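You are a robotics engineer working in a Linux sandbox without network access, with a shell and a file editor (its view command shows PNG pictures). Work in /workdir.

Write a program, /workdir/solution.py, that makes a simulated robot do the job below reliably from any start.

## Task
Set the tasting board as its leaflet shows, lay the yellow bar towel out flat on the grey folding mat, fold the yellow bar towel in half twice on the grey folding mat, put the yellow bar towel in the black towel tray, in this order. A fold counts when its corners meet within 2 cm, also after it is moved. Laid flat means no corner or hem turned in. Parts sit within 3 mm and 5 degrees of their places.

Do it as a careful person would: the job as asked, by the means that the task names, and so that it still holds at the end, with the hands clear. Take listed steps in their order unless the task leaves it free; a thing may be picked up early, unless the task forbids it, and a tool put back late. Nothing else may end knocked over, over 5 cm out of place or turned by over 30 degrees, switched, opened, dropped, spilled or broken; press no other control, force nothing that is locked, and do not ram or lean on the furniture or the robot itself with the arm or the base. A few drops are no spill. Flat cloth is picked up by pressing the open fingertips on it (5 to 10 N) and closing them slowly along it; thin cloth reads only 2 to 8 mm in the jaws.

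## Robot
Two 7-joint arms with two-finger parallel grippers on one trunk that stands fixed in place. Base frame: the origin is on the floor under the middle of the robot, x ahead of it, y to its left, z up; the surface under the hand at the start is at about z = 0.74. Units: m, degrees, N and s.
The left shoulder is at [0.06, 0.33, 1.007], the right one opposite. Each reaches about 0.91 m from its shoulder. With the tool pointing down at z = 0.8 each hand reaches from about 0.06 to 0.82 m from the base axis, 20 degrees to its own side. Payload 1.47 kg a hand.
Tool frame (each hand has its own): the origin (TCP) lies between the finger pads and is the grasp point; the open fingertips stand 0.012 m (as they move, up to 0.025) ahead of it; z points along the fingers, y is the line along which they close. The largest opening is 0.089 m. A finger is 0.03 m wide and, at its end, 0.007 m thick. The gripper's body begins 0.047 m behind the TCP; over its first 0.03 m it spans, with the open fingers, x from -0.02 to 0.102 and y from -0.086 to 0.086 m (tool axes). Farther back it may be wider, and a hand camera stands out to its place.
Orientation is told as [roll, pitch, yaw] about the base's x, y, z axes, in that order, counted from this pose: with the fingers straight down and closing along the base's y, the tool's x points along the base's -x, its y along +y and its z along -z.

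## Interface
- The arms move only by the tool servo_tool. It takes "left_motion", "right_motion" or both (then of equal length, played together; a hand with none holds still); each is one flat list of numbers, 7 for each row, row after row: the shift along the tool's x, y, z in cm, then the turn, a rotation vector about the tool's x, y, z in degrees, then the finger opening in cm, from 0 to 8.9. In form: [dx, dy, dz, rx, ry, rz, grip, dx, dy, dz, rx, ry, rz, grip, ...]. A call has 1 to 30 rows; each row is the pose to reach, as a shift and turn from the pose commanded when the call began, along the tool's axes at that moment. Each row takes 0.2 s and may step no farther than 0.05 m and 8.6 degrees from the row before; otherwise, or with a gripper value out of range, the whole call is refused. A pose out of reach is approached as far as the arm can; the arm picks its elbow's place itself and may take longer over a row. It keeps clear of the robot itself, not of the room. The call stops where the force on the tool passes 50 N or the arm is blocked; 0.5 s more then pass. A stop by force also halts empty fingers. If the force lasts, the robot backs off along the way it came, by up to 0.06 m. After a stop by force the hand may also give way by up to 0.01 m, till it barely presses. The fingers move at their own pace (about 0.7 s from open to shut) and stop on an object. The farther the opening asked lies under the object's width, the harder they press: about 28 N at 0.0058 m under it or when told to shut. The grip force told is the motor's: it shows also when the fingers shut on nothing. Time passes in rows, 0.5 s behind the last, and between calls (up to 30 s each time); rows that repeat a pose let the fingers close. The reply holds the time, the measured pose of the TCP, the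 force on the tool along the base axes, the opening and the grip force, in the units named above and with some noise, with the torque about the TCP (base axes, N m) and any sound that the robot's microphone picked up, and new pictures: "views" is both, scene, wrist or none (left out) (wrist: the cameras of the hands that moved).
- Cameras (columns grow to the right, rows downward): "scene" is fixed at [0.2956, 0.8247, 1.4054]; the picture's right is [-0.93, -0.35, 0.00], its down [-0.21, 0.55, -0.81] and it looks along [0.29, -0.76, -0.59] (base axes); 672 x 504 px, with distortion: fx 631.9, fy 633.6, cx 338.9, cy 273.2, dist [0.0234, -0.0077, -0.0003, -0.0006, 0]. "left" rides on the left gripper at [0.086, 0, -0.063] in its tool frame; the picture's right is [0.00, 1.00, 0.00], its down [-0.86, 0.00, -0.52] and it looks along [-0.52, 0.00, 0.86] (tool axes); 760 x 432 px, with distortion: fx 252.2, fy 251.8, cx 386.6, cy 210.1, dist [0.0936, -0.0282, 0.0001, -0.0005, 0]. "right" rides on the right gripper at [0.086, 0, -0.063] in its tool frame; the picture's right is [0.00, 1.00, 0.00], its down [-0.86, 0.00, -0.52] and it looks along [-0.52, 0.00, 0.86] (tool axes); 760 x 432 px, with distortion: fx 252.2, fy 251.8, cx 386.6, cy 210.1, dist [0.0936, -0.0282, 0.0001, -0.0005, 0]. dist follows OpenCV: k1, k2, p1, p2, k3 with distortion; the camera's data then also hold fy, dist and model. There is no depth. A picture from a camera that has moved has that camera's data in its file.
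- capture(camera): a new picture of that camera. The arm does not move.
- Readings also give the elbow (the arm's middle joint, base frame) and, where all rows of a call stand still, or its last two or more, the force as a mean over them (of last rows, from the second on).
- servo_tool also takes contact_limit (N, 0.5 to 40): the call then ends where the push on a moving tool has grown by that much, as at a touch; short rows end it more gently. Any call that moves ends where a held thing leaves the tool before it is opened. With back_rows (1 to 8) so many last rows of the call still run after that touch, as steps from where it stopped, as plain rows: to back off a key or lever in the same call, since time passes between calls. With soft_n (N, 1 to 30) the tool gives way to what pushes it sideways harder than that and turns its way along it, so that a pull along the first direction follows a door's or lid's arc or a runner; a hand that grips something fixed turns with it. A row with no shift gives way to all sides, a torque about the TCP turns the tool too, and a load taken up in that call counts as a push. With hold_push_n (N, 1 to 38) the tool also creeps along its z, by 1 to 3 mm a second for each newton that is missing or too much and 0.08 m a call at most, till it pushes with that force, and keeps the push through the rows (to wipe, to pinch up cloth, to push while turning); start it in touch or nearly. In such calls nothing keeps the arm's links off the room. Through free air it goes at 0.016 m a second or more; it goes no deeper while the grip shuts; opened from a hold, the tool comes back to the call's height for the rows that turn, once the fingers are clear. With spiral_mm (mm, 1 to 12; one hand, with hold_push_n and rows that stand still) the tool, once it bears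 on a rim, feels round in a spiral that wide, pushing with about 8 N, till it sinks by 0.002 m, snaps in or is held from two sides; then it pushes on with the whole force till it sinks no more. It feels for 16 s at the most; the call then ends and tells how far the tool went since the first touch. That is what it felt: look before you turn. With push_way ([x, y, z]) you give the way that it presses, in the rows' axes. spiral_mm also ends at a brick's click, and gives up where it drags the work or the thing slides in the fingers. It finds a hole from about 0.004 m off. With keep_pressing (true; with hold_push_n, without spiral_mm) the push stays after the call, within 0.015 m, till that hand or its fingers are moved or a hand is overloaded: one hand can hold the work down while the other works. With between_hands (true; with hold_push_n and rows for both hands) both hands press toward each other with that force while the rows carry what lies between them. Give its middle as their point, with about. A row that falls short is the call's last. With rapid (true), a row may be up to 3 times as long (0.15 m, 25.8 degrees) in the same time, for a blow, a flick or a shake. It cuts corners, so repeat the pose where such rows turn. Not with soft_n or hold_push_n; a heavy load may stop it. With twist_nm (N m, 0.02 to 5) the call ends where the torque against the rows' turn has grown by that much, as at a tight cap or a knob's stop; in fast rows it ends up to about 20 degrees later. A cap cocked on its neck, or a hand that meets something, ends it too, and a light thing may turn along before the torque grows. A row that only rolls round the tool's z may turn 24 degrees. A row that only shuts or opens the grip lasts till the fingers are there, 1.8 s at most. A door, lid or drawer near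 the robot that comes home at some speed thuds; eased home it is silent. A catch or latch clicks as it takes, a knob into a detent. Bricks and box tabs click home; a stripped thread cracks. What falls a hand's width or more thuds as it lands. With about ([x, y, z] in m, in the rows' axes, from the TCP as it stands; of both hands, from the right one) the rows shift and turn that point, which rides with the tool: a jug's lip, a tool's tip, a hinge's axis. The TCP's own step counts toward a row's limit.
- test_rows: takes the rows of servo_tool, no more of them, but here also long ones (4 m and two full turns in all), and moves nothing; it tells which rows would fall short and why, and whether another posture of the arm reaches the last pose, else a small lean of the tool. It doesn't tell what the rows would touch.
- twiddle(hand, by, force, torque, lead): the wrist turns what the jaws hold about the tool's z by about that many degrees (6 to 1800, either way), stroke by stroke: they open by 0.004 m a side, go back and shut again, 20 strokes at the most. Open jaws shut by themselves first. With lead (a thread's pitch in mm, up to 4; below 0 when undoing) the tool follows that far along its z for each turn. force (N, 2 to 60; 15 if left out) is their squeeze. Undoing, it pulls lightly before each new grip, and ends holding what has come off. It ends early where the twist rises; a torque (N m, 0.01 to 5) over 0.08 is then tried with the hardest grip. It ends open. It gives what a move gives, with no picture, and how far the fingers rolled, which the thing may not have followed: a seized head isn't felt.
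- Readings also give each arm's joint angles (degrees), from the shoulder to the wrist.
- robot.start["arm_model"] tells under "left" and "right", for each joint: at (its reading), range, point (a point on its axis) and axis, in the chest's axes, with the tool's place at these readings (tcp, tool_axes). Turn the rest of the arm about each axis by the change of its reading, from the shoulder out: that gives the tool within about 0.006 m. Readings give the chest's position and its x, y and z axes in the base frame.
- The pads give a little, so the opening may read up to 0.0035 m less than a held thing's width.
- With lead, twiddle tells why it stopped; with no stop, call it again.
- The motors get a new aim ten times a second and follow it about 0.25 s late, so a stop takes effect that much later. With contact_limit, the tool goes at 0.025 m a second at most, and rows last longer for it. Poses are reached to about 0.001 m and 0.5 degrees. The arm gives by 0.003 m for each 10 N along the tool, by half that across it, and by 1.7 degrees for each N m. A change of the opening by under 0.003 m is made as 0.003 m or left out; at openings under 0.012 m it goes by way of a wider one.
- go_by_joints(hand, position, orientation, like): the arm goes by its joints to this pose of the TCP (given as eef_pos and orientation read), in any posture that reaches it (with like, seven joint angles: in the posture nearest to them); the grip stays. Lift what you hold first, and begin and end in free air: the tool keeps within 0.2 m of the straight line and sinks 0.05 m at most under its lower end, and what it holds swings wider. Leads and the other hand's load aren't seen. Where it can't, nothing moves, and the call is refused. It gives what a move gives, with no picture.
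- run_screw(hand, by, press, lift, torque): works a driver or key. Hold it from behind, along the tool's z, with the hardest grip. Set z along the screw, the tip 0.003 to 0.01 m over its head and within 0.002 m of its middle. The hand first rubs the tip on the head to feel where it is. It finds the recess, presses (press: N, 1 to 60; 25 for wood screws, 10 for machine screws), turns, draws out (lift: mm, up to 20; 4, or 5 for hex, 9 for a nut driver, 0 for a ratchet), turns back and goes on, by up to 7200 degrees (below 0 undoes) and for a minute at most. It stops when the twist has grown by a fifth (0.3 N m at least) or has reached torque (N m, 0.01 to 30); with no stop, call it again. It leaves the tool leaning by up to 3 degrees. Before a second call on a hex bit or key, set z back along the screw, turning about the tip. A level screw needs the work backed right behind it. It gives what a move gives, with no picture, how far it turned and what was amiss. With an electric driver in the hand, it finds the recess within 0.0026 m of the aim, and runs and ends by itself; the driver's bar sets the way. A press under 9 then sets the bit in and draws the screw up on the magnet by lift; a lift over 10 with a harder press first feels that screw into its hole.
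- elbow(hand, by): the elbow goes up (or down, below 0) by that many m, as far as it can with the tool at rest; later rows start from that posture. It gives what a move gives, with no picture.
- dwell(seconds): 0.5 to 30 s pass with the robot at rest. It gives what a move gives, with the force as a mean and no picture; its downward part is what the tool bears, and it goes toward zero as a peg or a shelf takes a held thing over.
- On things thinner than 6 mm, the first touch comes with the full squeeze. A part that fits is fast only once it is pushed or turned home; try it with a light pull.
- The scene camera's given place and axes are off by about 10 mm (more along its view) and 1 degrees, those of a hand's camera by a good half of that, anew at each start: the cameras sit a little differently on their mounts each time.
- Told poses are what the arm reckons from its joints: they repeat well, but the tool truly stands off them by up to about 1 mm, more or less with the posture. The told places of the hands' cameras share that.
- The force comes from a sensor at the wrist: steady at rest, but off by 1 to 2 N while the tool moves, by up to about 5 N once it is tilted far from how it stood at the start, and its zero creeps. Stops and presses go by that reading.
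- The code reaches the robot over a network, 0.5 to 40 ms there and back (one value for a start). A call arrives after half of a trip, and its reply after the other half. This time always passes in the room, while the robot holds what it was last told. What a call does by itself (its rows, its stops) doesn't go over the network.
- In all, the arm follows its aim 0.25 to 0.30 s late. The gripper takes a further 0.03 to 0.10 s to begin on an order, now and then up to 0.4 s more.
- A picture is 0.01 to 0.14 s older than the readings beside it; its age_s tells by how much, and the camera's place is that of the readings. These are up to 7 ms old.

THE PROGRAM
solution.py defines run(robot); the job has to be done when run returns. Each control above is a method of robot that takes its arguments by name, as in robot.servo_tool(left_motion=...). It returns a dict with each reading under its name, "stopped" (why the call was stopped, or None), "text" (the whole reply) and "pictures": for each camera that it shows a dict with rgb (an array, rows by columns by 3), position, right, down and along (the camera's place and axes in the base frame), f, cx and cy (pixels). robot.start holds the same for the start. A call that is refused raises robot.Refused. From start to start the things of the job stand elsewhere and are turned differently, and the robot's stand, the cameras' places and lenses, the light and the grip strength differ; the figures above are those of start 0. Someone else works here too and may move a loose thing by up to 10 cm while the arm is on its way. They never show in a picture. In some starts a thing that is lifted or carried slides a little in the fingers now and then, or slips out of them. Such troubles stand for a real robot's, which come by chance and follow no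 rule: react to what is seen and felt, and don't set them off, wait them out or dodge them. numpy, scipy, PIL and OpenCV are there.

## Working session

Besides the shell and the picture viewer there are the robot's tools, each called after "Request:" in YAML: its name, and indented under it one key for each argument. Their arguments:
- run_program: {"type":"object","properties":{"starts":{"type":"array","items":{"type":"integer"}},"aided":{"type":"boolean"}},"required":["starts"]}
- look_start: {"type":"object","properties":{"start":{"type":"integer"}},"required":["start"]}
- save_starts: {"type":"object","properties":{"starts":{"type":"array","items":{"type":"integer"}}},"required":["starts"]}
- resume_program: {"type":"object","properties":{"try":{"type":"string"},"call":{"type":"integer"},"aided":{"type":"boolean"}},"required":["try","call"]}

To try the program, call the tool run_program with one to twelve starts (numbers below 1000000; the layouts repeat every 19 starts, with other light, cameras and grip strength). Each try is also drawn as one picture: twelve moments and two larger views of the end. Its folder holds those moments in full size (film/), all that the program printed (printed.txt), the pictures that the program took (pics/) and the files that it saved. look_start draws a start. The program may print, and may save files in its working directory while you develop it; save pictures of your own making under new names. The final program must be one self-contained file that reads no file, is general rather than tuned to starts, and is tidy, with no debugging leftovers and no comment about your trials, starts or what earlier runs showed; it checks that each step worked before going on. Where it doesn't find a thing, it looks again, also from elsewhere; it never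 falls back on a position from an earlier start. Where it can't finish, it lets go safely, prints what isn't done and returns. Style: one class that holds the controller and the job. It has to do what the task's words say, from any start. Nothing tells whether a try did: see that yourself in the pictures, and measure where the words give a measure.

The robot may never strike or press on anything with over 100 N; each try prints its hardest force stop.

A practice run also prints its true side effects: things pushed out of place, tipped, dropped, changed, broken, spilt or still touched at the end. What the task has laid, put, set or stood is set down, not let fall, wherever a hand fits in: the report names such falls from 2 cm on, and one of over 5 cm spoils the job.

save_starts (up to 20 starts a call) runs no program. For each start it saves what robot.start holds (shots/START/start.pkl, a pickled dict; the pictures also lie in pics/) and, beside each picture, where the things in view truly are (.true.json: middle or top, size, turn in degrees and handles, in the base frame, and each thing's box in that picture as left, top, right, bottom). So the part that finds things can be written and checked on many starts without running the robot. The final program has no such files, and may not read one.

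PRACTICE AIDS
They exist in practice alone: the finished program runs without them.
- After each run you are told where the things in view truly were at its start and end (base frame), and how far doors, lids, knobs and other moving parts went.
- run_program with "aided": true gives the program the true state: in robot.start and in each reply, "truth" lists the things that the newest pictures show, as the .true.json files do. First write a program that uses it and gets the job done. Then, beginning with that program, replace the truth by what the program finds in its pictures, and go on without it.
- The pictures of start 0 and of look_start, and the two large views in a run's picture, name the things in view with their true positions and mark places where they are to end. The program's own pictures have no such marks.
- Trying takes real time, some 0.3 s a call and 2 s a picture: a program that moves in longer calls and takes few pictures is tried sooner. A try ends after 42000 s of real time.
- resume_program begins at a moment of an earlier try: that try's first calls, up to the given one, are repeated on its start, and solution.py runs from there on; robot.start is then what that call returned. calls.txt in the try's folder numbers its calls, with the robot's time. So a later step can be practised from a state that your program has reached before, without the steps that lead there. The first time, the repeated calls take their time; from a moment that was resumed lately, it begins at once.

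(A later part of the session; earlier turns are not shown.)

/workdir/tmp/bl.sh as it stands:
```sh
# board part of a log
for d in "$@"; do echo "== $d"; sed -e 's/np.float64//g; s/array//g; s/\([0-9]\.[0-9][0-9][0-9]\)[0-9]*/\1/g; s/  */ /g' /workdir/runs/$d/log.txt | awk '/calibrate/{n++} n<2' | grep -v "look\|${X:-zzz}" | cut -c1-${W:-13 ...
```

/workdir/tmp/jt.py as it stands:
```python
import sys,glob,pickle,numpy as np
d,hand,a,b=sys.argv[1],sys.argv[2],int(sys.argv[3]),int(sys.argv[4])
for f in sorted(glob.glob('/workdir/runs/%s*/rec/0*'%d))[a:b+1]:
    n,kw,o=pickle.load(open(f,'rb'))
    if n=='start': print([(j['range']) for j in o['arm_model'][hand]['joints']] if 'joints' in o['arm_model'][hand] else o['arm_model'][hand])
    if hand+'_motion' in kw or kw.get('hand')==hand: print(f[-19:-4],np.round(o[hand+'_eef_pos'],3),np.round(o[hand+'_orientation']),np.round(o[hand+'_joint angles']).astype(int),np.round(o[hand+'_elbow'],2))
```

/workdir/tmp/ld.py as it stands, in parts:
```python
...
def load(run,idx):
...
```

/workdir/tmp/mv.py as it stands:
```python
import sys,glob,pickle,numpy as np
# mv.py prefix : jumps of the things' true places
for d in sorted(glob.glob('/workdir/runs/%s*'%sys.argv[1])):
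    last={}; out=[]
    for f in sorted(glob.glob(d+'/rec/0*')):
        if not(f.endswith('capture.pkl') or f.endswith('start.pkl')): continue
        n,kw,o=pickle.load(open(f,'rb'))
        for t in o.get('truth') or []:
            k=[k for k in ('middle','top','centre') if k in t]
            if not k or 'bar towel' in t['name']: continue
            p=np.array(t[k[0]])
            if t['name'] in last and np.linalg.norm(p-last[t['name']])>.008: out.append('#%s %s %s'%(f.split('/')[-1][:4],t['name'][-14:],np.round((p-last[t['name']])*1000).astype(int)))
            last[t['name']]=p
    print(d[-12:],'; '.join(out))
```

```bash
cd /workdir && cat tmp/tr.py | head -20; for s in 400 406 403; do echo "== $s"; sed -n '1,/LAID/p' runs/111_start$s/log.txt | grep -v ' look left\b *$' | sed 's/array//g; s/np.float64//g' | grep -v "corner left\|corner right\|gather\|corners" | awk '/ look /{l=$0; next} {if(l&&/flat/)print l; l=""; print}' | cut -c1-250; done
```

```text
import sys,re,glob,json,numpy as np
# tr.py run-prefix : corners relative to D at each look after LAID, between the notes
for d in sorted(glob.glob('/workdir/runs/%s*'%sys.argv[1])):
    L=open(d+'/log.txt').read().split('\n'); 
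    if 'LAID' not in L: continue
    print('==',d[-12:],L[0]); last=None; on=False; frm=sys.argv[2] if len(sys.argv)>2 else 'FOLD1'; to=sys.argv[3] if len(sys.argv)>3 else 'zzz'
    prev=''
    for l in L[L.index('LAID'):]:
        m=re.match(r'(#\d+) look \w+ (\[\[.*?\]\]) top (\d+)',l)
        if frm in l and not on: on=True; print(prev)
        if m:
            c=np.array(json.loads(m[2])); s='%s D%s A-B%s C-D%s A-D%s top %s'%(m[1],c[3],c[0]-c[1],c[2]-c[3],c[0]-c[3],m[3]); s=re.sub(r'\[ +','[',re.sub(' +',' ',s)); prev=s
            if on and (last is None or abs(c-last).max()>3): print(s)
            last=c
        elif on and re.search('lifter|clasp|RuntimeE',l): print('    ',l.strip()[:60])
        if on and to in l: break
== 400
P (50, 0.018, 0.02)
  t36 calibrate 0.887 [-3.257  6.753  7.765 -3.301  3.243 -3.244]
  t90 calibrate 0.856 [ -0.073  15.255  -0.715  -2.472  -4.233 -11.473]
#43 look right [[646,89,741],[708,-55,743],[695,-186,744],[640,23,742]] top 765 open 0.44 d 156 216 66 131 279 103
  t97 flat? blunt [-1.954  1.18   0.012 43.935] misfit [ -59.796 -134.556   -0.681 -270.275   10.033]
  t97 pair {'worth': (0.6730151453018189), 'hem': 'short', 'order': ('left', 'right'), 'draw': ([-0.,  0.]), 'short': 'right', 'yaws': {'left': ((191.24427795410156), (225.0)), 'right': ((-240.1479034423828), (-225.0))}} [([0.646, 0.089]), ([ 0.709, 
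#53 look right [[632,84,741],[693,-62,743],[682,-192,744],[625,17,742]] top 764 open 0.44 d 158 216 67 130 280 104
  t115 flat? blunt [-0.964 -0.789 -0.964 33.737] misfit [ -62.73  -135.117   -5.48  -264.579   10.471]
  t115 pair {'worth': (0.8106965106725693), 'hem': 'short', 'order': ('left', 'right'), 'draw': ([-0.,  0.]), 'short': None, 'yaws': {'left': ((191.54534149169922), (225.0)), 'right': ((-240.24713134765625), (-225.0))}} [([0.633, 0.083]), ([ 0.694, -
  t159 taut 0.242 0.7
#80 look right [[262,-33,741],[279,-283,757],[659,-306,743],[673,-38,741]] top 757 open 0.98 d 251 268 411 380 481 464
  t173 flat? blunt [ 3.452 -0.787  2.718 15.492] misfit [ 137.737 -143.137  110.528 -133.999   14.616]
  t173 pair {'worth': (2.541132950654089), 'hem': 'long', 'order': ('right', 'left'), 'draw': ([-0.02,  0.  ]), 'short': None, 'yaws': {'left': ((133.0014820036522), (225.0)), 'right': ((-134.13331925020717), (-45.0))}} [([ 0.672, -0.038]), ([ 0.264,
  t212 taut 0.38 0.95
#107 look right [[292,-418,741],[540,-392,758],[558,-9,743],[293,-12,741]] top 758 open 0.99 d 249 265 406 383 487 453
  t228 flat? blunt [ 8.382  1.312 16.171  2.751] misfit [ -3.43  -27.56    3.559  -7.462  18.825]
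#121 look right [[295,-420,741],[559,-409,759],[554,-6,743],[287,-16,741]] top 759 open 1.0 d 264 267 404 403 488 478
  t264 flat? blunt [ 5.556  1.314 -0.101  4.142] misfit [-5.731 -1.807  3.258 -6.135 12.2  ]
LAID
== 406
P (50, 0.018, 0.02)
  t41 calibrate 0.964 [-1.461  9.891  2.006  5.183 -7.664  5.881]
  t65 calibrate 0.847 [ 7.231  6.213 -9.012 -2.024  5.643 -1.425]
#31 look right [[566,121,741],[628,-20,743],[617,-151,744],[560,55,742]] top 765 open 0.44 d 154 213 66 131 276 101
  t72 flat? blunt [ 0.017  0.197  0.017 40.983] misfit [ -60.638 -136.337    1.601 -274.498   10.007]
  t72 pair {'worth': (0.8509292328357697), 'hem': 'short', 'order': ('left', 'right'), 'draw': ([-0.,  0.]), 'short': None, 'yaws': {'left': ((190.5763816833496), (225.0)), 'right': ((-239.07815551757812), (-225.0))}} [([0.566, 0.118]), ([ 0.628, -0.
  t116 taut 0.242 2.0
#58 look right [[263,1,743],[269,-251,755],[661,-275,743],[675,-7,741]] top 755 open 0.99 d 252 268 412 392 484 473
  t130 flat? blunt [ 4.937 -0.784  0.629  6.278] misfit [ 139.069 -141.9    125.233 -152.633   14.928]
  t130 pair {'worth': (2.4731875906550362), 'hem': 'long', 'order': ('right', 'left'), 'draw': ([-0.,  0.]), 'short': None, 'yaws': {'left': ((132.94273801257418), (225.0)), 'right': ((-135.52287921706755), (-45.0))}} [([ 0.672, -0.008]), ([0.263, 0.
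  t147 mishap a corner of the towel is missed
#72 look right [[262,35,753],[252,-225,755],[646,-274,743],[675,-6,741]] top 755 open 0.99 d 260 269 415 397 492 476
  t154 flat? blunt [-1.405 -0.791 -0.002  4.998] misfit [ 145.106 -141.944  129.437 -145.109   11.185]
  t154 pair {'worth': (2.6791708548928233), 'hem': 'long', 'order': ('right', 'left'), 'draw': ([-0.,  0.]), 'short': None, 'yaws': {'left': ((128.92976961976763), (225.0)), 'right': ((-139.3701777834551), (-45.0))}} [([ 0.672, -0.008]), ([0.259, 0.0
  t207 taut 0.392 0.85
#109 look right [[232,-347,761],[485,-350,755],[513,45,743],[249,51,741]] top 761 open 1.0 d 253 264 398 396 482 465
  t223 flat? blunt [ 6.278 -0.782  3.454  2.042] misfit [ -7.588 -10.399  -7.474   2.531  16.684]
#118 look right [[227,-348,756],[486,-343,755],[508,52,743],[238,62,741]] top 756 open 1.0 d 259 270 410 395 489 475
  t247 flat? blunt [ 2.717 -0.786  3.453 -0.051] misfit [-1.256 -9.764 -4.071  8.31  12.254]
LAID
== 403
P (50, 0.024, 0.012)
  t36 calibrate 0.939 [ 4.577  8.594  7.38  -8.2    4.318  1.287]
  t60 calibrate 0.797 [ -5.752   1.648 -14.297   2.747   2.075   0.465]
#30 look right [[697,81,741],[761,-61,743],[754,-193,744],[694,14,742]] top 765 open 0.44 d 155 215 67 132 279 100
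  t67 flat? blunt [-0.781 -0.568  0.409 41.196] misfit [ -58.46  -133.916    4.477 -274.018    9.957]
  t67 pair {'worth': (0.6610219860076905), 'hem': 'short', 'order': ('left', 'right'), 'draw': ([-0.,  0.]), 'short': 'right', 'yaws': {'left': ((192.8716163635254), (225.0)), 'right': ((-237.82110595703125), (-225.0))}} [([0.699, 0.081]), ([ 0.763, 
#38 look right [[637,59,741],[701,-84,743],[696,-215,744],[633,-9,742]] top 765 open 0.44 d 156 215 68 131 280 101
  t83 flat? blunt [ 0.195 -0.78   0.195 40.22 ] misfit [ -60.231 -137.153   -1.802 -267.588   10.465]
  t83 pair {'worth': (0.8165062057971955), 'hem': 'short', 'order': ('left', 'right'), 'draw': ([-0.,  0.]), 'short': None, 'yaws': {'left': ((193.16510391235352), (225.0)), 'right': ((-237.47366333007812), (-225.0))}} [([0.639, 0.059]), ([ 0.703, -0
  t125 taut 0.236 0.75
#64 look right [[301,-17,741],[314,-273,757],[707,-281,744],[712,-11,742]] top 757 open 0.99 d 256 270 411 393 484 476
  t138 flat? blunt [ 4.856 -0.101  2.727  9.099] misfit [ 136.766 -141.426  126.938 -146.912   15.454]
  t138 pair {'worth': (2.4826471959311442), 'hem': 'long', 'order': ('right', 'left'), 'draw': ([-0.04, -0.  ]), 'short': None, 'yaws': {'left': ((134.66767378883233), (225.0)), 'right': ((-134.2729950620067), (-45.0))}} [([ 0.712, -0.01 ]), ([ 0.305
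  t175 taut 0.368 0.75
#89 look right [[331,-401,747],[589,-395,757],[609,0,743],[344,1,741]] top 757 open 1.0 d 258 265 402 395 487 465
  t191 flat? blunt [12.664 -0.788  4.865  2.771] misfit [-3.572 -8.785 -5.456 -6.854 17.118]
#104 look right [[328,-400,741],[596,-400,750],[604,6,743],[335,11,747]] top 750 open 1.0 d 268 269 411 406 490 486
  t227 flat? blunt [ 2.001  0.62  -0.794  2.757] misfit [ 1.695 -1.06   2.003  2.776  7.517]
LAID
```

```bash
cd /workdir && for d in runs/111_*; do echo -n "${d: -3} "; sed -n '1,/LAID/p' $d/log.txt | grep ' look ' | tail -1 | cut -d' ' -f4 | tr '\n' ' '; echo -n "pairs $(grep -c ' pair ' $d/log.txt) mis $(sed -n '1,/LAID/p' $d/log.txt | grep -c mishap) "; grep -h 'FOLD[12]' $d/log.txt | sed -E 's/ +t[0-9]+ FOLD.//; s/\.[0-9]*//g; s/ +/ /g' | tr '\n' ' '; echo; done; python tmp/mv.py 111 | head -30
```

```text
400 [[295,-420,741],[559,-409,759],[554,-6,743],[287,-16,741]] pairs 3 mis 0  [-2 -2 -0 8 4]  [-2 -3 7 0 2] 
401 [[274,-407,741],[539,-404,752],[540,-1,743],[276,1,749]] pairs 2 mis 0  [-2 -4 0 7 3 ]  [-0 -1 5 1 0] 
402 [[277,-401,741],[543,-409,750],[555,-4,742],[287,5,741]] pairs 2 mis 0  [-5 -0 -0 9 5]  [-3 -2 5 1 2 ] 
403 [[328,-400,741],[596,-400,750],[604,6,743],[335,11,747]] pairs 3 mis 0  [-1 -0 -0 12 3]  [-1 -4 5 -2 3] 
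404 [[231,-388,741],[497,-396,750],[506,11,743],[237,20,741]] pairs 2 mis 0  [-2 0 -1 12 4]  [-2 -7 6 5 4] 
405 [[334,-432,741],[598,-440,750],[610,-32,742],[344,-29,741]] pairs 3 mis 0  [-2 -0 -7 7 7]  [-0 -1 4 -2 2] 
406 [[227,-348,756],[486,-343,755],[508,52,743],[238,62,741]] pairs 3 mis 1  [-3 1 -8 9 7]  [-0 4 3 -9 1 ] 
407 [[277,-406,741],[541,-409,749],[550,-3,743],[280,-5,741]] pairs 3 mis 0  [-3 -1 -0 7 4]  [-3 -8 5 -2 5] 
408 [[334,-314,748],[601,-311,751],[606,97,742],[336,99,746]] pairs 3 mis 0  [-1 2 -0 11 3]  [-1 0 6 3 0] 
409 [[276,-294,741],[539,-296,750],[547,108,742],[279,112,746]] pairs 3 mis 0  [ -2 -4 -10 4 10]  [-3 -2 5 -0 3] 
410 [[280,-401,741],[547,-402,751],[548,4,742],[278,9,741]] pairs 3 mis 0  [-2 2 0 10 3]  [-4 -5 4 4 3] 
411 [[237,-355,741],[500,-359,749],[511,48,742],[241,55,742]] pairs 2 mis 0  [-2 -3 -0 7 4]  [-1 -7 5 5 1] 
111_start400 #0023 tasting board [-3 27  0]; #0123 orange t-shirt [ 10   4 -21]; #0124 orange t-shirt [-10  -4  21]; #0124 orange t-shirt [ 10   4 -21]; #0211 orange t-shirt [-10  -4  21]; #0218 orange t-shirt [ 10   4 -21]; #0218 orange t-shirt [-10  -4  21]; #0220 orange t-shirt [ 10   4 -21]; #0220 orange t-shirt [-10  -4  21]; #0222 orange t-shirt [ 10   4 -21]; #0222 orange t-shirt [-10  -4  21]
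111_start401 #0188 orange t-shirt [ 10   4 -21]
111_start402 #0224 el tray inside [0 9 0]; #0224 ack towel tray [0 9 0]
111_start403 #0201 orange t-shirt [-10  -4  21]; #0203 orange t-shirt [ 10   4 -21]; #0203 orange t-shirt [-10  -4  21]; #0205 orange t-shirt [ 10   4 -21]; #0205 orange t-shirt [-10  -4  21]; #0207 orange t-shirt [ 10   4 -21]; #0207 orange t-shirt [-10  -4  21]
111_start404 #0024 tasting board [-11  36   0]; #0115 orange t-shirt [ 10   4 -21]; #0116 orange t-shirt [-10  -4  21]; #0116 orange t-shirt [ 10   4 -21]; #0129 orange t-shirt [-10  -4  21]; #0129 orange t-shirt [ 10   4 -21]; #0139 orange t-shirt [-10  -4  21]; #0139 orange t-shirt [ 10   4 -21]
111_start405 #0102 orange t-shirt [ 10   4 -21]; #0103 orange t-shirt [-10  -4  21]; #0103 orange t-shirt [ 10   4 -21]; #0116 tasting board [ 7 89  0]; #0192 orange t-shirt [-10  -4  21]; #0192 orange t-shirt [ 10   4 -21]; #0199 orange t-shirt [-10  -4  21]; #0201 orange t-shirt [ 10   4 -21]; #0201 orange t-shirt [-10  -4  21]; #0203 orange t-shirt [ 10   4 -21]; #0203 orange t-shirt [-10  -4  21]; #0205 orange t-shirt [ 10   4 -21]; #0205 orange t-shirt [-10  -4  21]
111_start406 #0144 orange t-shirt [ 10   4 -21]
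111_start407 #0023 tasting board [ 5 43  0]
111_start408 #0214 orange t-shirt [ 10   4 -21]; #0214 orange t-shirt [-10  -4  21]; #0216 orange t-shirt [ 10   4 -21]; #0216 orange t-shirt [-10  -4  21]; #0218 orange t-shirt [ 10   4 -21]; #0218 orange t-shirt [-10  -4  21]; #0220 orange t-shirt [ 10   4 -21]; #0220 orange t-shirt [-10  -4  21]
111_start409 #0209 orange t-shirt [ 10   4 -21]; #0216 orange t-shirt [-10  -4  21]; #0218 orange t-shirt [ 10   4 -21]; #0218 orange t-shirt [-10  -4  21]; #0220 orange t-shirt [ 10   4 -21]; #0220 orange t-shirt [-10  -4  21]; #0222 orange t-shirt [ 10   4 -21]; #0222 orange t-shirt [-10  -4  21]; #0252 el tray inside [ 0 11  0]; #0252 ack towel tray [ 0 11  0]
111_start410 #0211 orange t-shirt [ 10   4 -21]; #0211 orange t-shirt [-10  -4  21]; #0213 orange t-shirt [ 10   4 -21]; #0213 orange t-shirt [-10  -4  21]; #0215 orange t-shirt [ 10   4 -21]; #0215 orange t-shirt [-10  -4  21]; #0242 ange name sign [-35 -31 -34]
111_start411 #0124 orange t-shirt [ 10   4 -21]; #0170 orange t-shirt [-10  -4  21]; #0174 orange t-shirt [ 10   4 -21]; #0184 orange t-shirt [-10  -4  21]; #0184 orange t-shirt [ 10   4 -21]; #0188 orange t-shirt [-10  -4  21]; #0188 orange t-shirt [ 10   4 -21]; #0195 orange t-shirt [-10  -4  21]; #0197 orange t-shirt [ 10   4 -21]; #0197 orange t-shirt [-10  -4  21]
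```

```bash
cd /workdir && sed -n '1,/FOLD1/p' runs/111_start405/log.txt | sed 's/array//g; s/np.float64//g' | grep -v "corner left\|corner right\|gather\|corners" | cut -c1-200 | tail -32; sed -n '100,112p' runs/111_start405/calls.txt | cut -c1-150; python tmp/jt.py 111_start405 left 104 113 2>&1 | head -20; sed -n '/def calibrate(self/,$p' src/30_see.py | tail -8; sed -n '1,75p' src/40_board.py
```

```text
  t60 calibrate 0.886 [  2.164 -11.029   2.615   2.825   0.793   0.669]
#28 look right [[670,93,741],[736,-49,743],[727,-177,743],[666,26,742]] top 766 open 0.44 d 156 211 67 128 275 102
#30 look right [[670,93,741],[736,-49,743],[727,-177,743],[666,26,742]] top 766 open 0.44 d 156 211 67 128 275 102
  t67 flat? blunt [  0.766  -0.173  -0.517 124.134] misfit [ -59.052 -135.377 -105.478 -182.915   18.054]
  t67 pair {'worth': (0.6386607213020326), 'hem': 'short', 'order': ('left', 'right'), 'draw': ([-0.,  0.]), 'short': 'right', 'yaws': {'left': ((192.6398468017578), (225.0)), 'right': ((-238.43762207
#38 look right [[632,78,741],[697,-65,743],[689,-193,743],[627,11,742]] top 765 open 0.44 d 157 213 67 128 276 103
  t82 flat? blunt [ 0.197 -0.988  1.383 45.315] misfit [ -61.524 -138.607   -4.319 -269.975   10.627]
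  t82 pair {'worth': (0.7996869313716889), 'hem': 'short', 'order': ('left', 'right'), 'draw': ([-0.,  0.]), 'short': None, 'yaws': {'left': ((192.37578582763672), (225.0)), 'right': ((-239.3498229980
#41 look left [[632,78,741],[697,-65,743],[689,-193,743],[627,11,742]] top 765 open 0.44 d 157 213 67 128 276 103
#48 look right [[636,49,758],[700,-63,743],[689,-192,744],[634,13,757]] top 768 open 0.43 d 129 212 36 129 247 101
  t125 taut 0.248 1.6
#66 look right [[293,-51,741],[303,-309,753],[697,-308,742],[702,-39,742]] top 753 open 0.99 d 258 269 409 394 478 481
  t139 flat? blunt [ 4.142 -1.515  2.728  6.971] misfit [ 134.074 -142.642  125.839 -138.804   11.294]
  t139 pair {'worth': (2.517124293540061), 'hem': 'long', 'order': ('right', 'left'), 'draw': ([-0.05 , -0.001]), 'short': None, 'yaws': {'left': ((135.1385950914881), (225.0)), 'right': ((-133.975010
#69 look right [[293,-51,741],[303,-309,753],[697,-308,742],[702,-39,742]] top 753 open 0.99 d 258 269 409 394 478 481
#76 look left [[270,-76,768],[272,-306,750],[669,-277,742],[647,-7,742]] top 773 open 0.97 d 230 270 384 398 447 479
  t175 taut 0.368 1.35
#89 look right [[334,-432,741],[591,-431,753],[610,-32,742],[344,-29,741]] top 753 open 1.0 d 257 266 403 399 485 471
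#91 look right [[334,-432,741],[591,-431,753],[610,-32,742],[344,-29,741]] top 753 open 1.0 d 257 266 403 399 485 471
  t191 flat? blunt [ 2.035 -0.104  6.276  2.724] misfit [-4.16  -9.646 -2.252 -8.928 14.64 ]
#98 look right [[334,-432,741],[598,-440,750],[610,-32,742],[344,-29,741]] top 750 open 1.0 d 264 266 403 408 485 483
#100 look right [[334,-432,741],[598,-440,750],[610,-32,742],[344,-29,741]] top 750 open 1.0 d 264 266 403 408 485 483
  t208 flat? blunt [ 3.449  1.31  -0.792  3.449] misfit [-3.456 -0.978 -1.248 -8.928 12.123]
LAID
#102 look left [[334,-432,741],[598,-440,750],[610,-32,742],[344,-29,741]] top 750 open 1.0 d 264 266 403 408 485 483
#103 look right [[334,-432,741],[598,-440,750],[610,-32,742],[344,-29,741]] top 750 open 1.0 d 264 266 403 408 485 483
  t213 middles {'left': ([ 0.477, -0.019]), 'right': ([ 0.466, -0.429])}
#109 !! ['left hand out of reach, approached as far as the arm can: row 15 (row 15: joint 1 at its end (1 is at the shoulder); short by 0.005 m and 0.0 degrees)']
#110 !! ['left hand out of reach, approached as far as the arm can: row 1 (row 1: joint 1 at its end (1 is at the shoulder); short by 0.006 m and 0.0 degrees)']
#111 !! ['left hand out of reach, approached as far as the arm can: row 1 (row 1: joint 1 at its end (1 is at the shoulder); short by 0.006 m and 0.0 degrees)']
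#116 look right [[481,-446,741],[491,-440,751],[486,-34,754],[485,-34,748]] top 758 open 0.52 d 15 6 412 406 412 406
  t254 FOLD1 [-2.486 -0.356 -7.486  7.572  7.223]
100 208.4 s capture
101 213.3 s servo_tool
102 213.3 s capture
103 213.4 s capture
104 215.1 s servo_tool
105 217.2 s servo_tool
106 219.4 s servo_tool
107 232.8 s servo_tool
108 233.7 s servo_tool
109 237.4 s servo_tool
110 238.2 s servo_tool
111 238.9 s servo_tool
112 243.8 s servo_tool
0104_servo_tool [ 0.476 -0.04   0.788] [ 0. -0. 89.] [ 167  -60 -110  102  -62   67  -13] [0.33 0.34 1.14]
0105_servo_tool [ 0.477 -0.042  0.765] [ 0. -0. 89.] [ 168  -62 -112  102  -64   65  -12] [0.33 0.34 1.13]
0107_servo_tool [ 0.477 -0.042  0.767] [-0. -0. 89.] [ 168  -62 -112  102  -65   65  -12] [0.33 0.34 1.13]
0108_servo_tool [ 0.476 -0.041  0.771] [-0. -0. 89.] [ 168  -61 -112  102  -64   66  -12] [0.33 0.34 1.13]
0109_servo_tool [ 0.584 -0.044  0.911] [ 0.  0. 90.] [175 -71 -91  69 -72  96 -25] [0.34 0.3  1.1 ]
0110_servo_tool [ 0.584 -0.044  0.911] [ 0.  0. 90.] [175 -71 -91  69 -72  96 -25] [0.34 0.3  1.1 ]
0111_servo_tool [ 0.584 -0.044  0.911] [ 0.  0. 90.] [175 -71 -91  69 -72  96 -25] [0.34 0.3  1.1 ]
0112_servo_tool [ 0.37  -0.045  0.77 ] [-0.  0. 90.] [160 -77 -95 118 -81  79   8] [0.35 0.38 1.07]
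0113_servo_tool [ 0.37  -0.045  0.77 ] [-0.  0. 90.] [160 -77 -95 118 -81  79   8] [0.35 0.38 1.07]
        for first in (12, 5):
            self.mount[camera], moved = np.zeros(6), pose
            for slide in (first, 6, 3):
                moved, share = self.fit(views, shape, moved, slack, slide=slide, hiders=self.others(), calibrate=True)
                fits.append((moved, share, self.mount[camera]))
        pose, share, self.mount[camera] = max(fits, key=lambda fit: fit[1])
        self.note('calibrate', share, self.mount[camera] * 1000)
        return pose, share
    # ------------------------------------------------------------------ the tasting board

    def seat(self, name):
        return self.board @ frame(PARTS[name][2], z=PARTS[name][0]['floor'])

    def seated(self, name):
        """Whether the part was last seen standing in its place."""
        if not self.stands(name):
            return False
        offset = np.linalg.inv(self.seat(name)) @ self.parts[name]
        square = PARTS[name][0] is not SIGN or abs(wrap(heading(offset[:2, 0]), 180)) < 4
        return square and norm(offset[:3, 3]) < 0.0028

    def stands(self, name):
        """Whether the part was last seen standing on the table or on the floor of its seat."""
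        return name in self.parts and self.parts[name][2, 2] > 1 - 1e-9

    def others(self, name=None):
        """Shapes and poses of all parts but the named one."""
        things = [(PARTS[other][0], pose) for other, pose in self.parts.items() if other != name]
        if self.held and self.held[0] != name:
            things.append((PARTS[self.held[0]][0], self.tool(LEFT) @ self.held[1]))
        return things

    def fit_part(self, views, name, pose, slide=0, hiders=()):
        """Fit an upright part near a pose. A sign is tried at several places along its plate, and turns."""
        shape = PARTS[name][0]
        slack = 0.005, 0.005, 0, 0, 0, 8 * (shape is SIGN)
        best = self.fit(views, shape, pose, slack, slide=slide, hiders=hiders)
        for along, turn in ((0.004, 0), (-0.004, 0), (0, 9), (0, -9), (0.008, 0), (-0.008, 0)):
            if shape is SIGN and best[1] < 0.8:
                other = self.fit(views, shape, pose @ frame((along, 0), turn, 0), slack, slide=slide, hiders=hiders)
                best = max(best, other, key=lambda fit: fit[1])
        return best

    def fit_board(self, views, slide=0):
        """Bring the board's pose up to date; False if it isn't where it was."""
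        pose, share = self.fit(views, BOARD, self.board, (0.01, 0.01, 0, 0, 0, 3), slide=slide, hiders=self.others())
        if share > 0.6:
            self.board = pose
        return share > 0.6

    def look_around(self, xy, yaws):
        """Close views of a place from several sides."""
        views = []
        for yaw in yaws:
            self.travel({LEFT: aim(xy + 0.03 * unit(yaw), 0.92, yaw, -8 * unit(yaw))}, grip=OPEN)
            views.append(self.look(LEFT))
        return views

    def find_board(self, views):
        """Find the board. The first time, it also serves to calibrate the left hand's camera."""
        slack, fits, mount = (0.02, 0.02, 0, 0, 0, 5), [], self.mount[LEFT]
        for (pose, _), flip in itertools.product(self.candidates(views, BOARD, None, 2), (0, 180)):
            fits.append(self.fit(views, BOARD, pose @ frame((0, 0), flip, 0), slack, slide=10, calibrate=self.board is None))
            self.mount[LEFT] = mount
        pose, share = max(fits, key=lambda fit: fit[1], default=(None, 0))
        if share > 0.3 and self.board is None:
            pose, share = self.calibrate(views + self.look_around(pose[:2, 3], (270, 180, 90)), BOARD, pose, slack)
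        if share < (0.65 if self.board is None else 0.42):
            return False
        self.board = pose
        return True

    def find_part(self, views, name):
        shape, colour, _ = PARTS[name]
        if self.coloured(views, name, self.seat(name)):
            pose, share = self.fit_part(views, name, self.seat(name))
            if share > 0.48:
                return pose
        for pose, score in self.candidates(views, shape, colour, 4):
            pose, share = self.fit_part(views, name, pose)
            if share > 0.42 and share * score > 0.22 and self.coloured(views, name, pose):
                return pose
        return None
```

```bash
cd /workdir && cat > tmp/j1.py <<'E'
import sys,glob,pickle,numpy as np
for d in sorted(glob.glob('/workdir/runs/'+sys.argv[1]+'*')):
    rows=[]
    for f in sorted(glob.glob(d+'/rec/0*servo*')+glob.glob(d+'/rec/0*elbow*')):
        n,kw,o=pickle.load(open(f,'rb'))
        rows.append((int(f.split('/')[-1][:4]),o['left_joint angles'][0],o['left_elbow'][2],o['right_joint angles'][0],o['right_elbow'][2]))
    r=np.array(rows); print(d[-3:],'L',' '.join('%4d'%max(c[:,1],key=abs) for c in np.array_split(r,12)),'minz %.2f'%r[:,2].min(),' R',' '.join('%4d'%max(c[:,3],key=abs) for c in np.array_split(r,12)),'minz %.2f'%r[:,4].min())
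E
python tmp/j1.py 111; python tmp/jt.py 111_start405 left 28 104 | awk 'NR%3==0' | head -30
```

```text
400 L   82   12   46   61  153  160  173   75  -25  -25  -25  -16 minz 1.07  R  -17  -17   14   69   89   92  114   65   31   93  165  121 minz 1.09
401 L   71   49   65  157  161  175 -118 -118 -118 -118 -118 -118 minz 1.05  R   43   41   74   90   85  112   51   30   32  127  100   41 minz 1.11
402 L   37   39   53  150  136  120  132  123  122  122  152  162 minz 1.00  R  -26  -15   19   31  -22   25  -28   55   33   97  166  123 minz 1.07
403 L  112   30   82  149  159  171 -116 -116 -116 -116 -118  -71 minz 0.95  R  -20   16  -15  -22  -22  -33   36   31   98  173  122  123 minz 1.06
404 L  -57  -40  -26   57  162  173   68  -10  -10  -10  -10  -10 minz 1.10  R  -22  -22   19   35   24  135  133  140   34  104  105   47 minz 1.07
405 L   40  -27   35   81  175  160   59   -6   -6    8  -39 -148 minz 1.03  R   26   21   20   20   14  -41  -36   89  127  167  124  123 minz 1.06
406 L  -81 -110 -110 -107 -107 -106 -107 -172 -128 -128 -128 -109 minz 0.97  R  -26  -18   21   21   31   56   56   68   42  103  169  121 minz 1.10
407 L   73   18   44   87  145  119  132  122  122  121  121  121 minz 1.00  R  -13   19   16   34   33   27   49   55   36   97  102   41 minz 1.13
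408 L   74   34   46  153  133  164   47  -16  -16  -16  -24  -19 minz 1.09  R  -23   21   16   17   19   36  -58  -55  137  175  175    2 minz 1.01
409 L   30  -26 -116 -112 -110 -111 -110 -174 -135 -135 -135 -106 minz 0.97  R  -27  -21   15   26   24   48   46  -59   54  112  175    9 minz 1.01
410 L   76   27   70  150  154  171 -118 -118 -118 -118 -123 -126 minz 0.94  R   23   17   21   35   25   28   59   32   35  122  122  123 minz 1.13
411 L  -58  -29   25  149  167   68 -123 -123 -123 -123 -125 -125 minz 0.96  R  -25  -17   22   43  118   40  -55   46  146  171  123  127 minz 1.10
0037_servo_tool [0.3  0.45 1.05] [  -0.    0. -160.] [-27 -42   0 139   0  83  -7] [-0.08  0.26  1.26]
0043_servo_tool [0.636 0.064 0.765] [   0.    0. -168.] [  5  49  26  84 -25  52  51] [0.31 0.28 1.16]
0046_servo_tool [0.632 0.06  0.78 ] [  29.    6. -166.] [-18  46  41 109 -16  16  37] [0.3  0.37 1.18]
0055_servo_tool [ 0.761 -0.072  1.176] [  56.   29. -119.] [ 29  36   6  61 -45  31 105] [0.24 0.22 1.22]
0058_servo_tool [ 0.76  -0.063  1.176] [  56.   29. -119.] [ 28  34   6  64 -45  30 105] [0.24 0.23 1.22]
0061_servo_tool [ 0.76  -0.055  1.176] [  56.   29. -119.] [ 27  33   6  66 -45  29 105] [0.24 0.23 1.23]
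0064_servo_tool [ 0.301 -0.039  0.856] [   0.   -1. -135.] [ 33   4  24 133  -1  44 103] [0.11 0.28 1.3 ]
0075_servo_tool [ 0.642 -0.049  0.859] [ -0.  -0. 135.] [ 37  55  -8  53   7  73 -14] [0.28 0.17 1.13]
0079_servo_tool [ 0.625 -0.034  0.766] [ -0.   0. 135.] [ 39  54 -10  70   9  56 -17] [0.27 0.17 1.14]
0082_servo_tool [ 0.676 -0.051  1.051] [  21.   19. -131.] [ 58  38 -36  65   8  58  76] [0.2  0.16 1.21]
0085_servo_tool [ 0.359 -0.046  0.775] [  -0.   -0. -135.] [ 77  22 -26 126  17  35  84] [0.12 0.18 1.26]
0088_servo_tool [0.3   0.45  1.052] [  -0.    0. -160.] [ 54 -71 -40 134 -40 108  45] [-0.07  0.56  1.14]
0097_servo_tool [0.3   0.449 1.051] [  -0.    0. -160.] [ 54 -72 -40 134 -40 108  45] [-0.07  0.56  1.14]
0104_servo_tool [ 0.476 -0.04   0.788] [ 0. -0. 89.] [ 167  -60 -110  102  -62   67  -13] [0.33 0.34 1.14]
```

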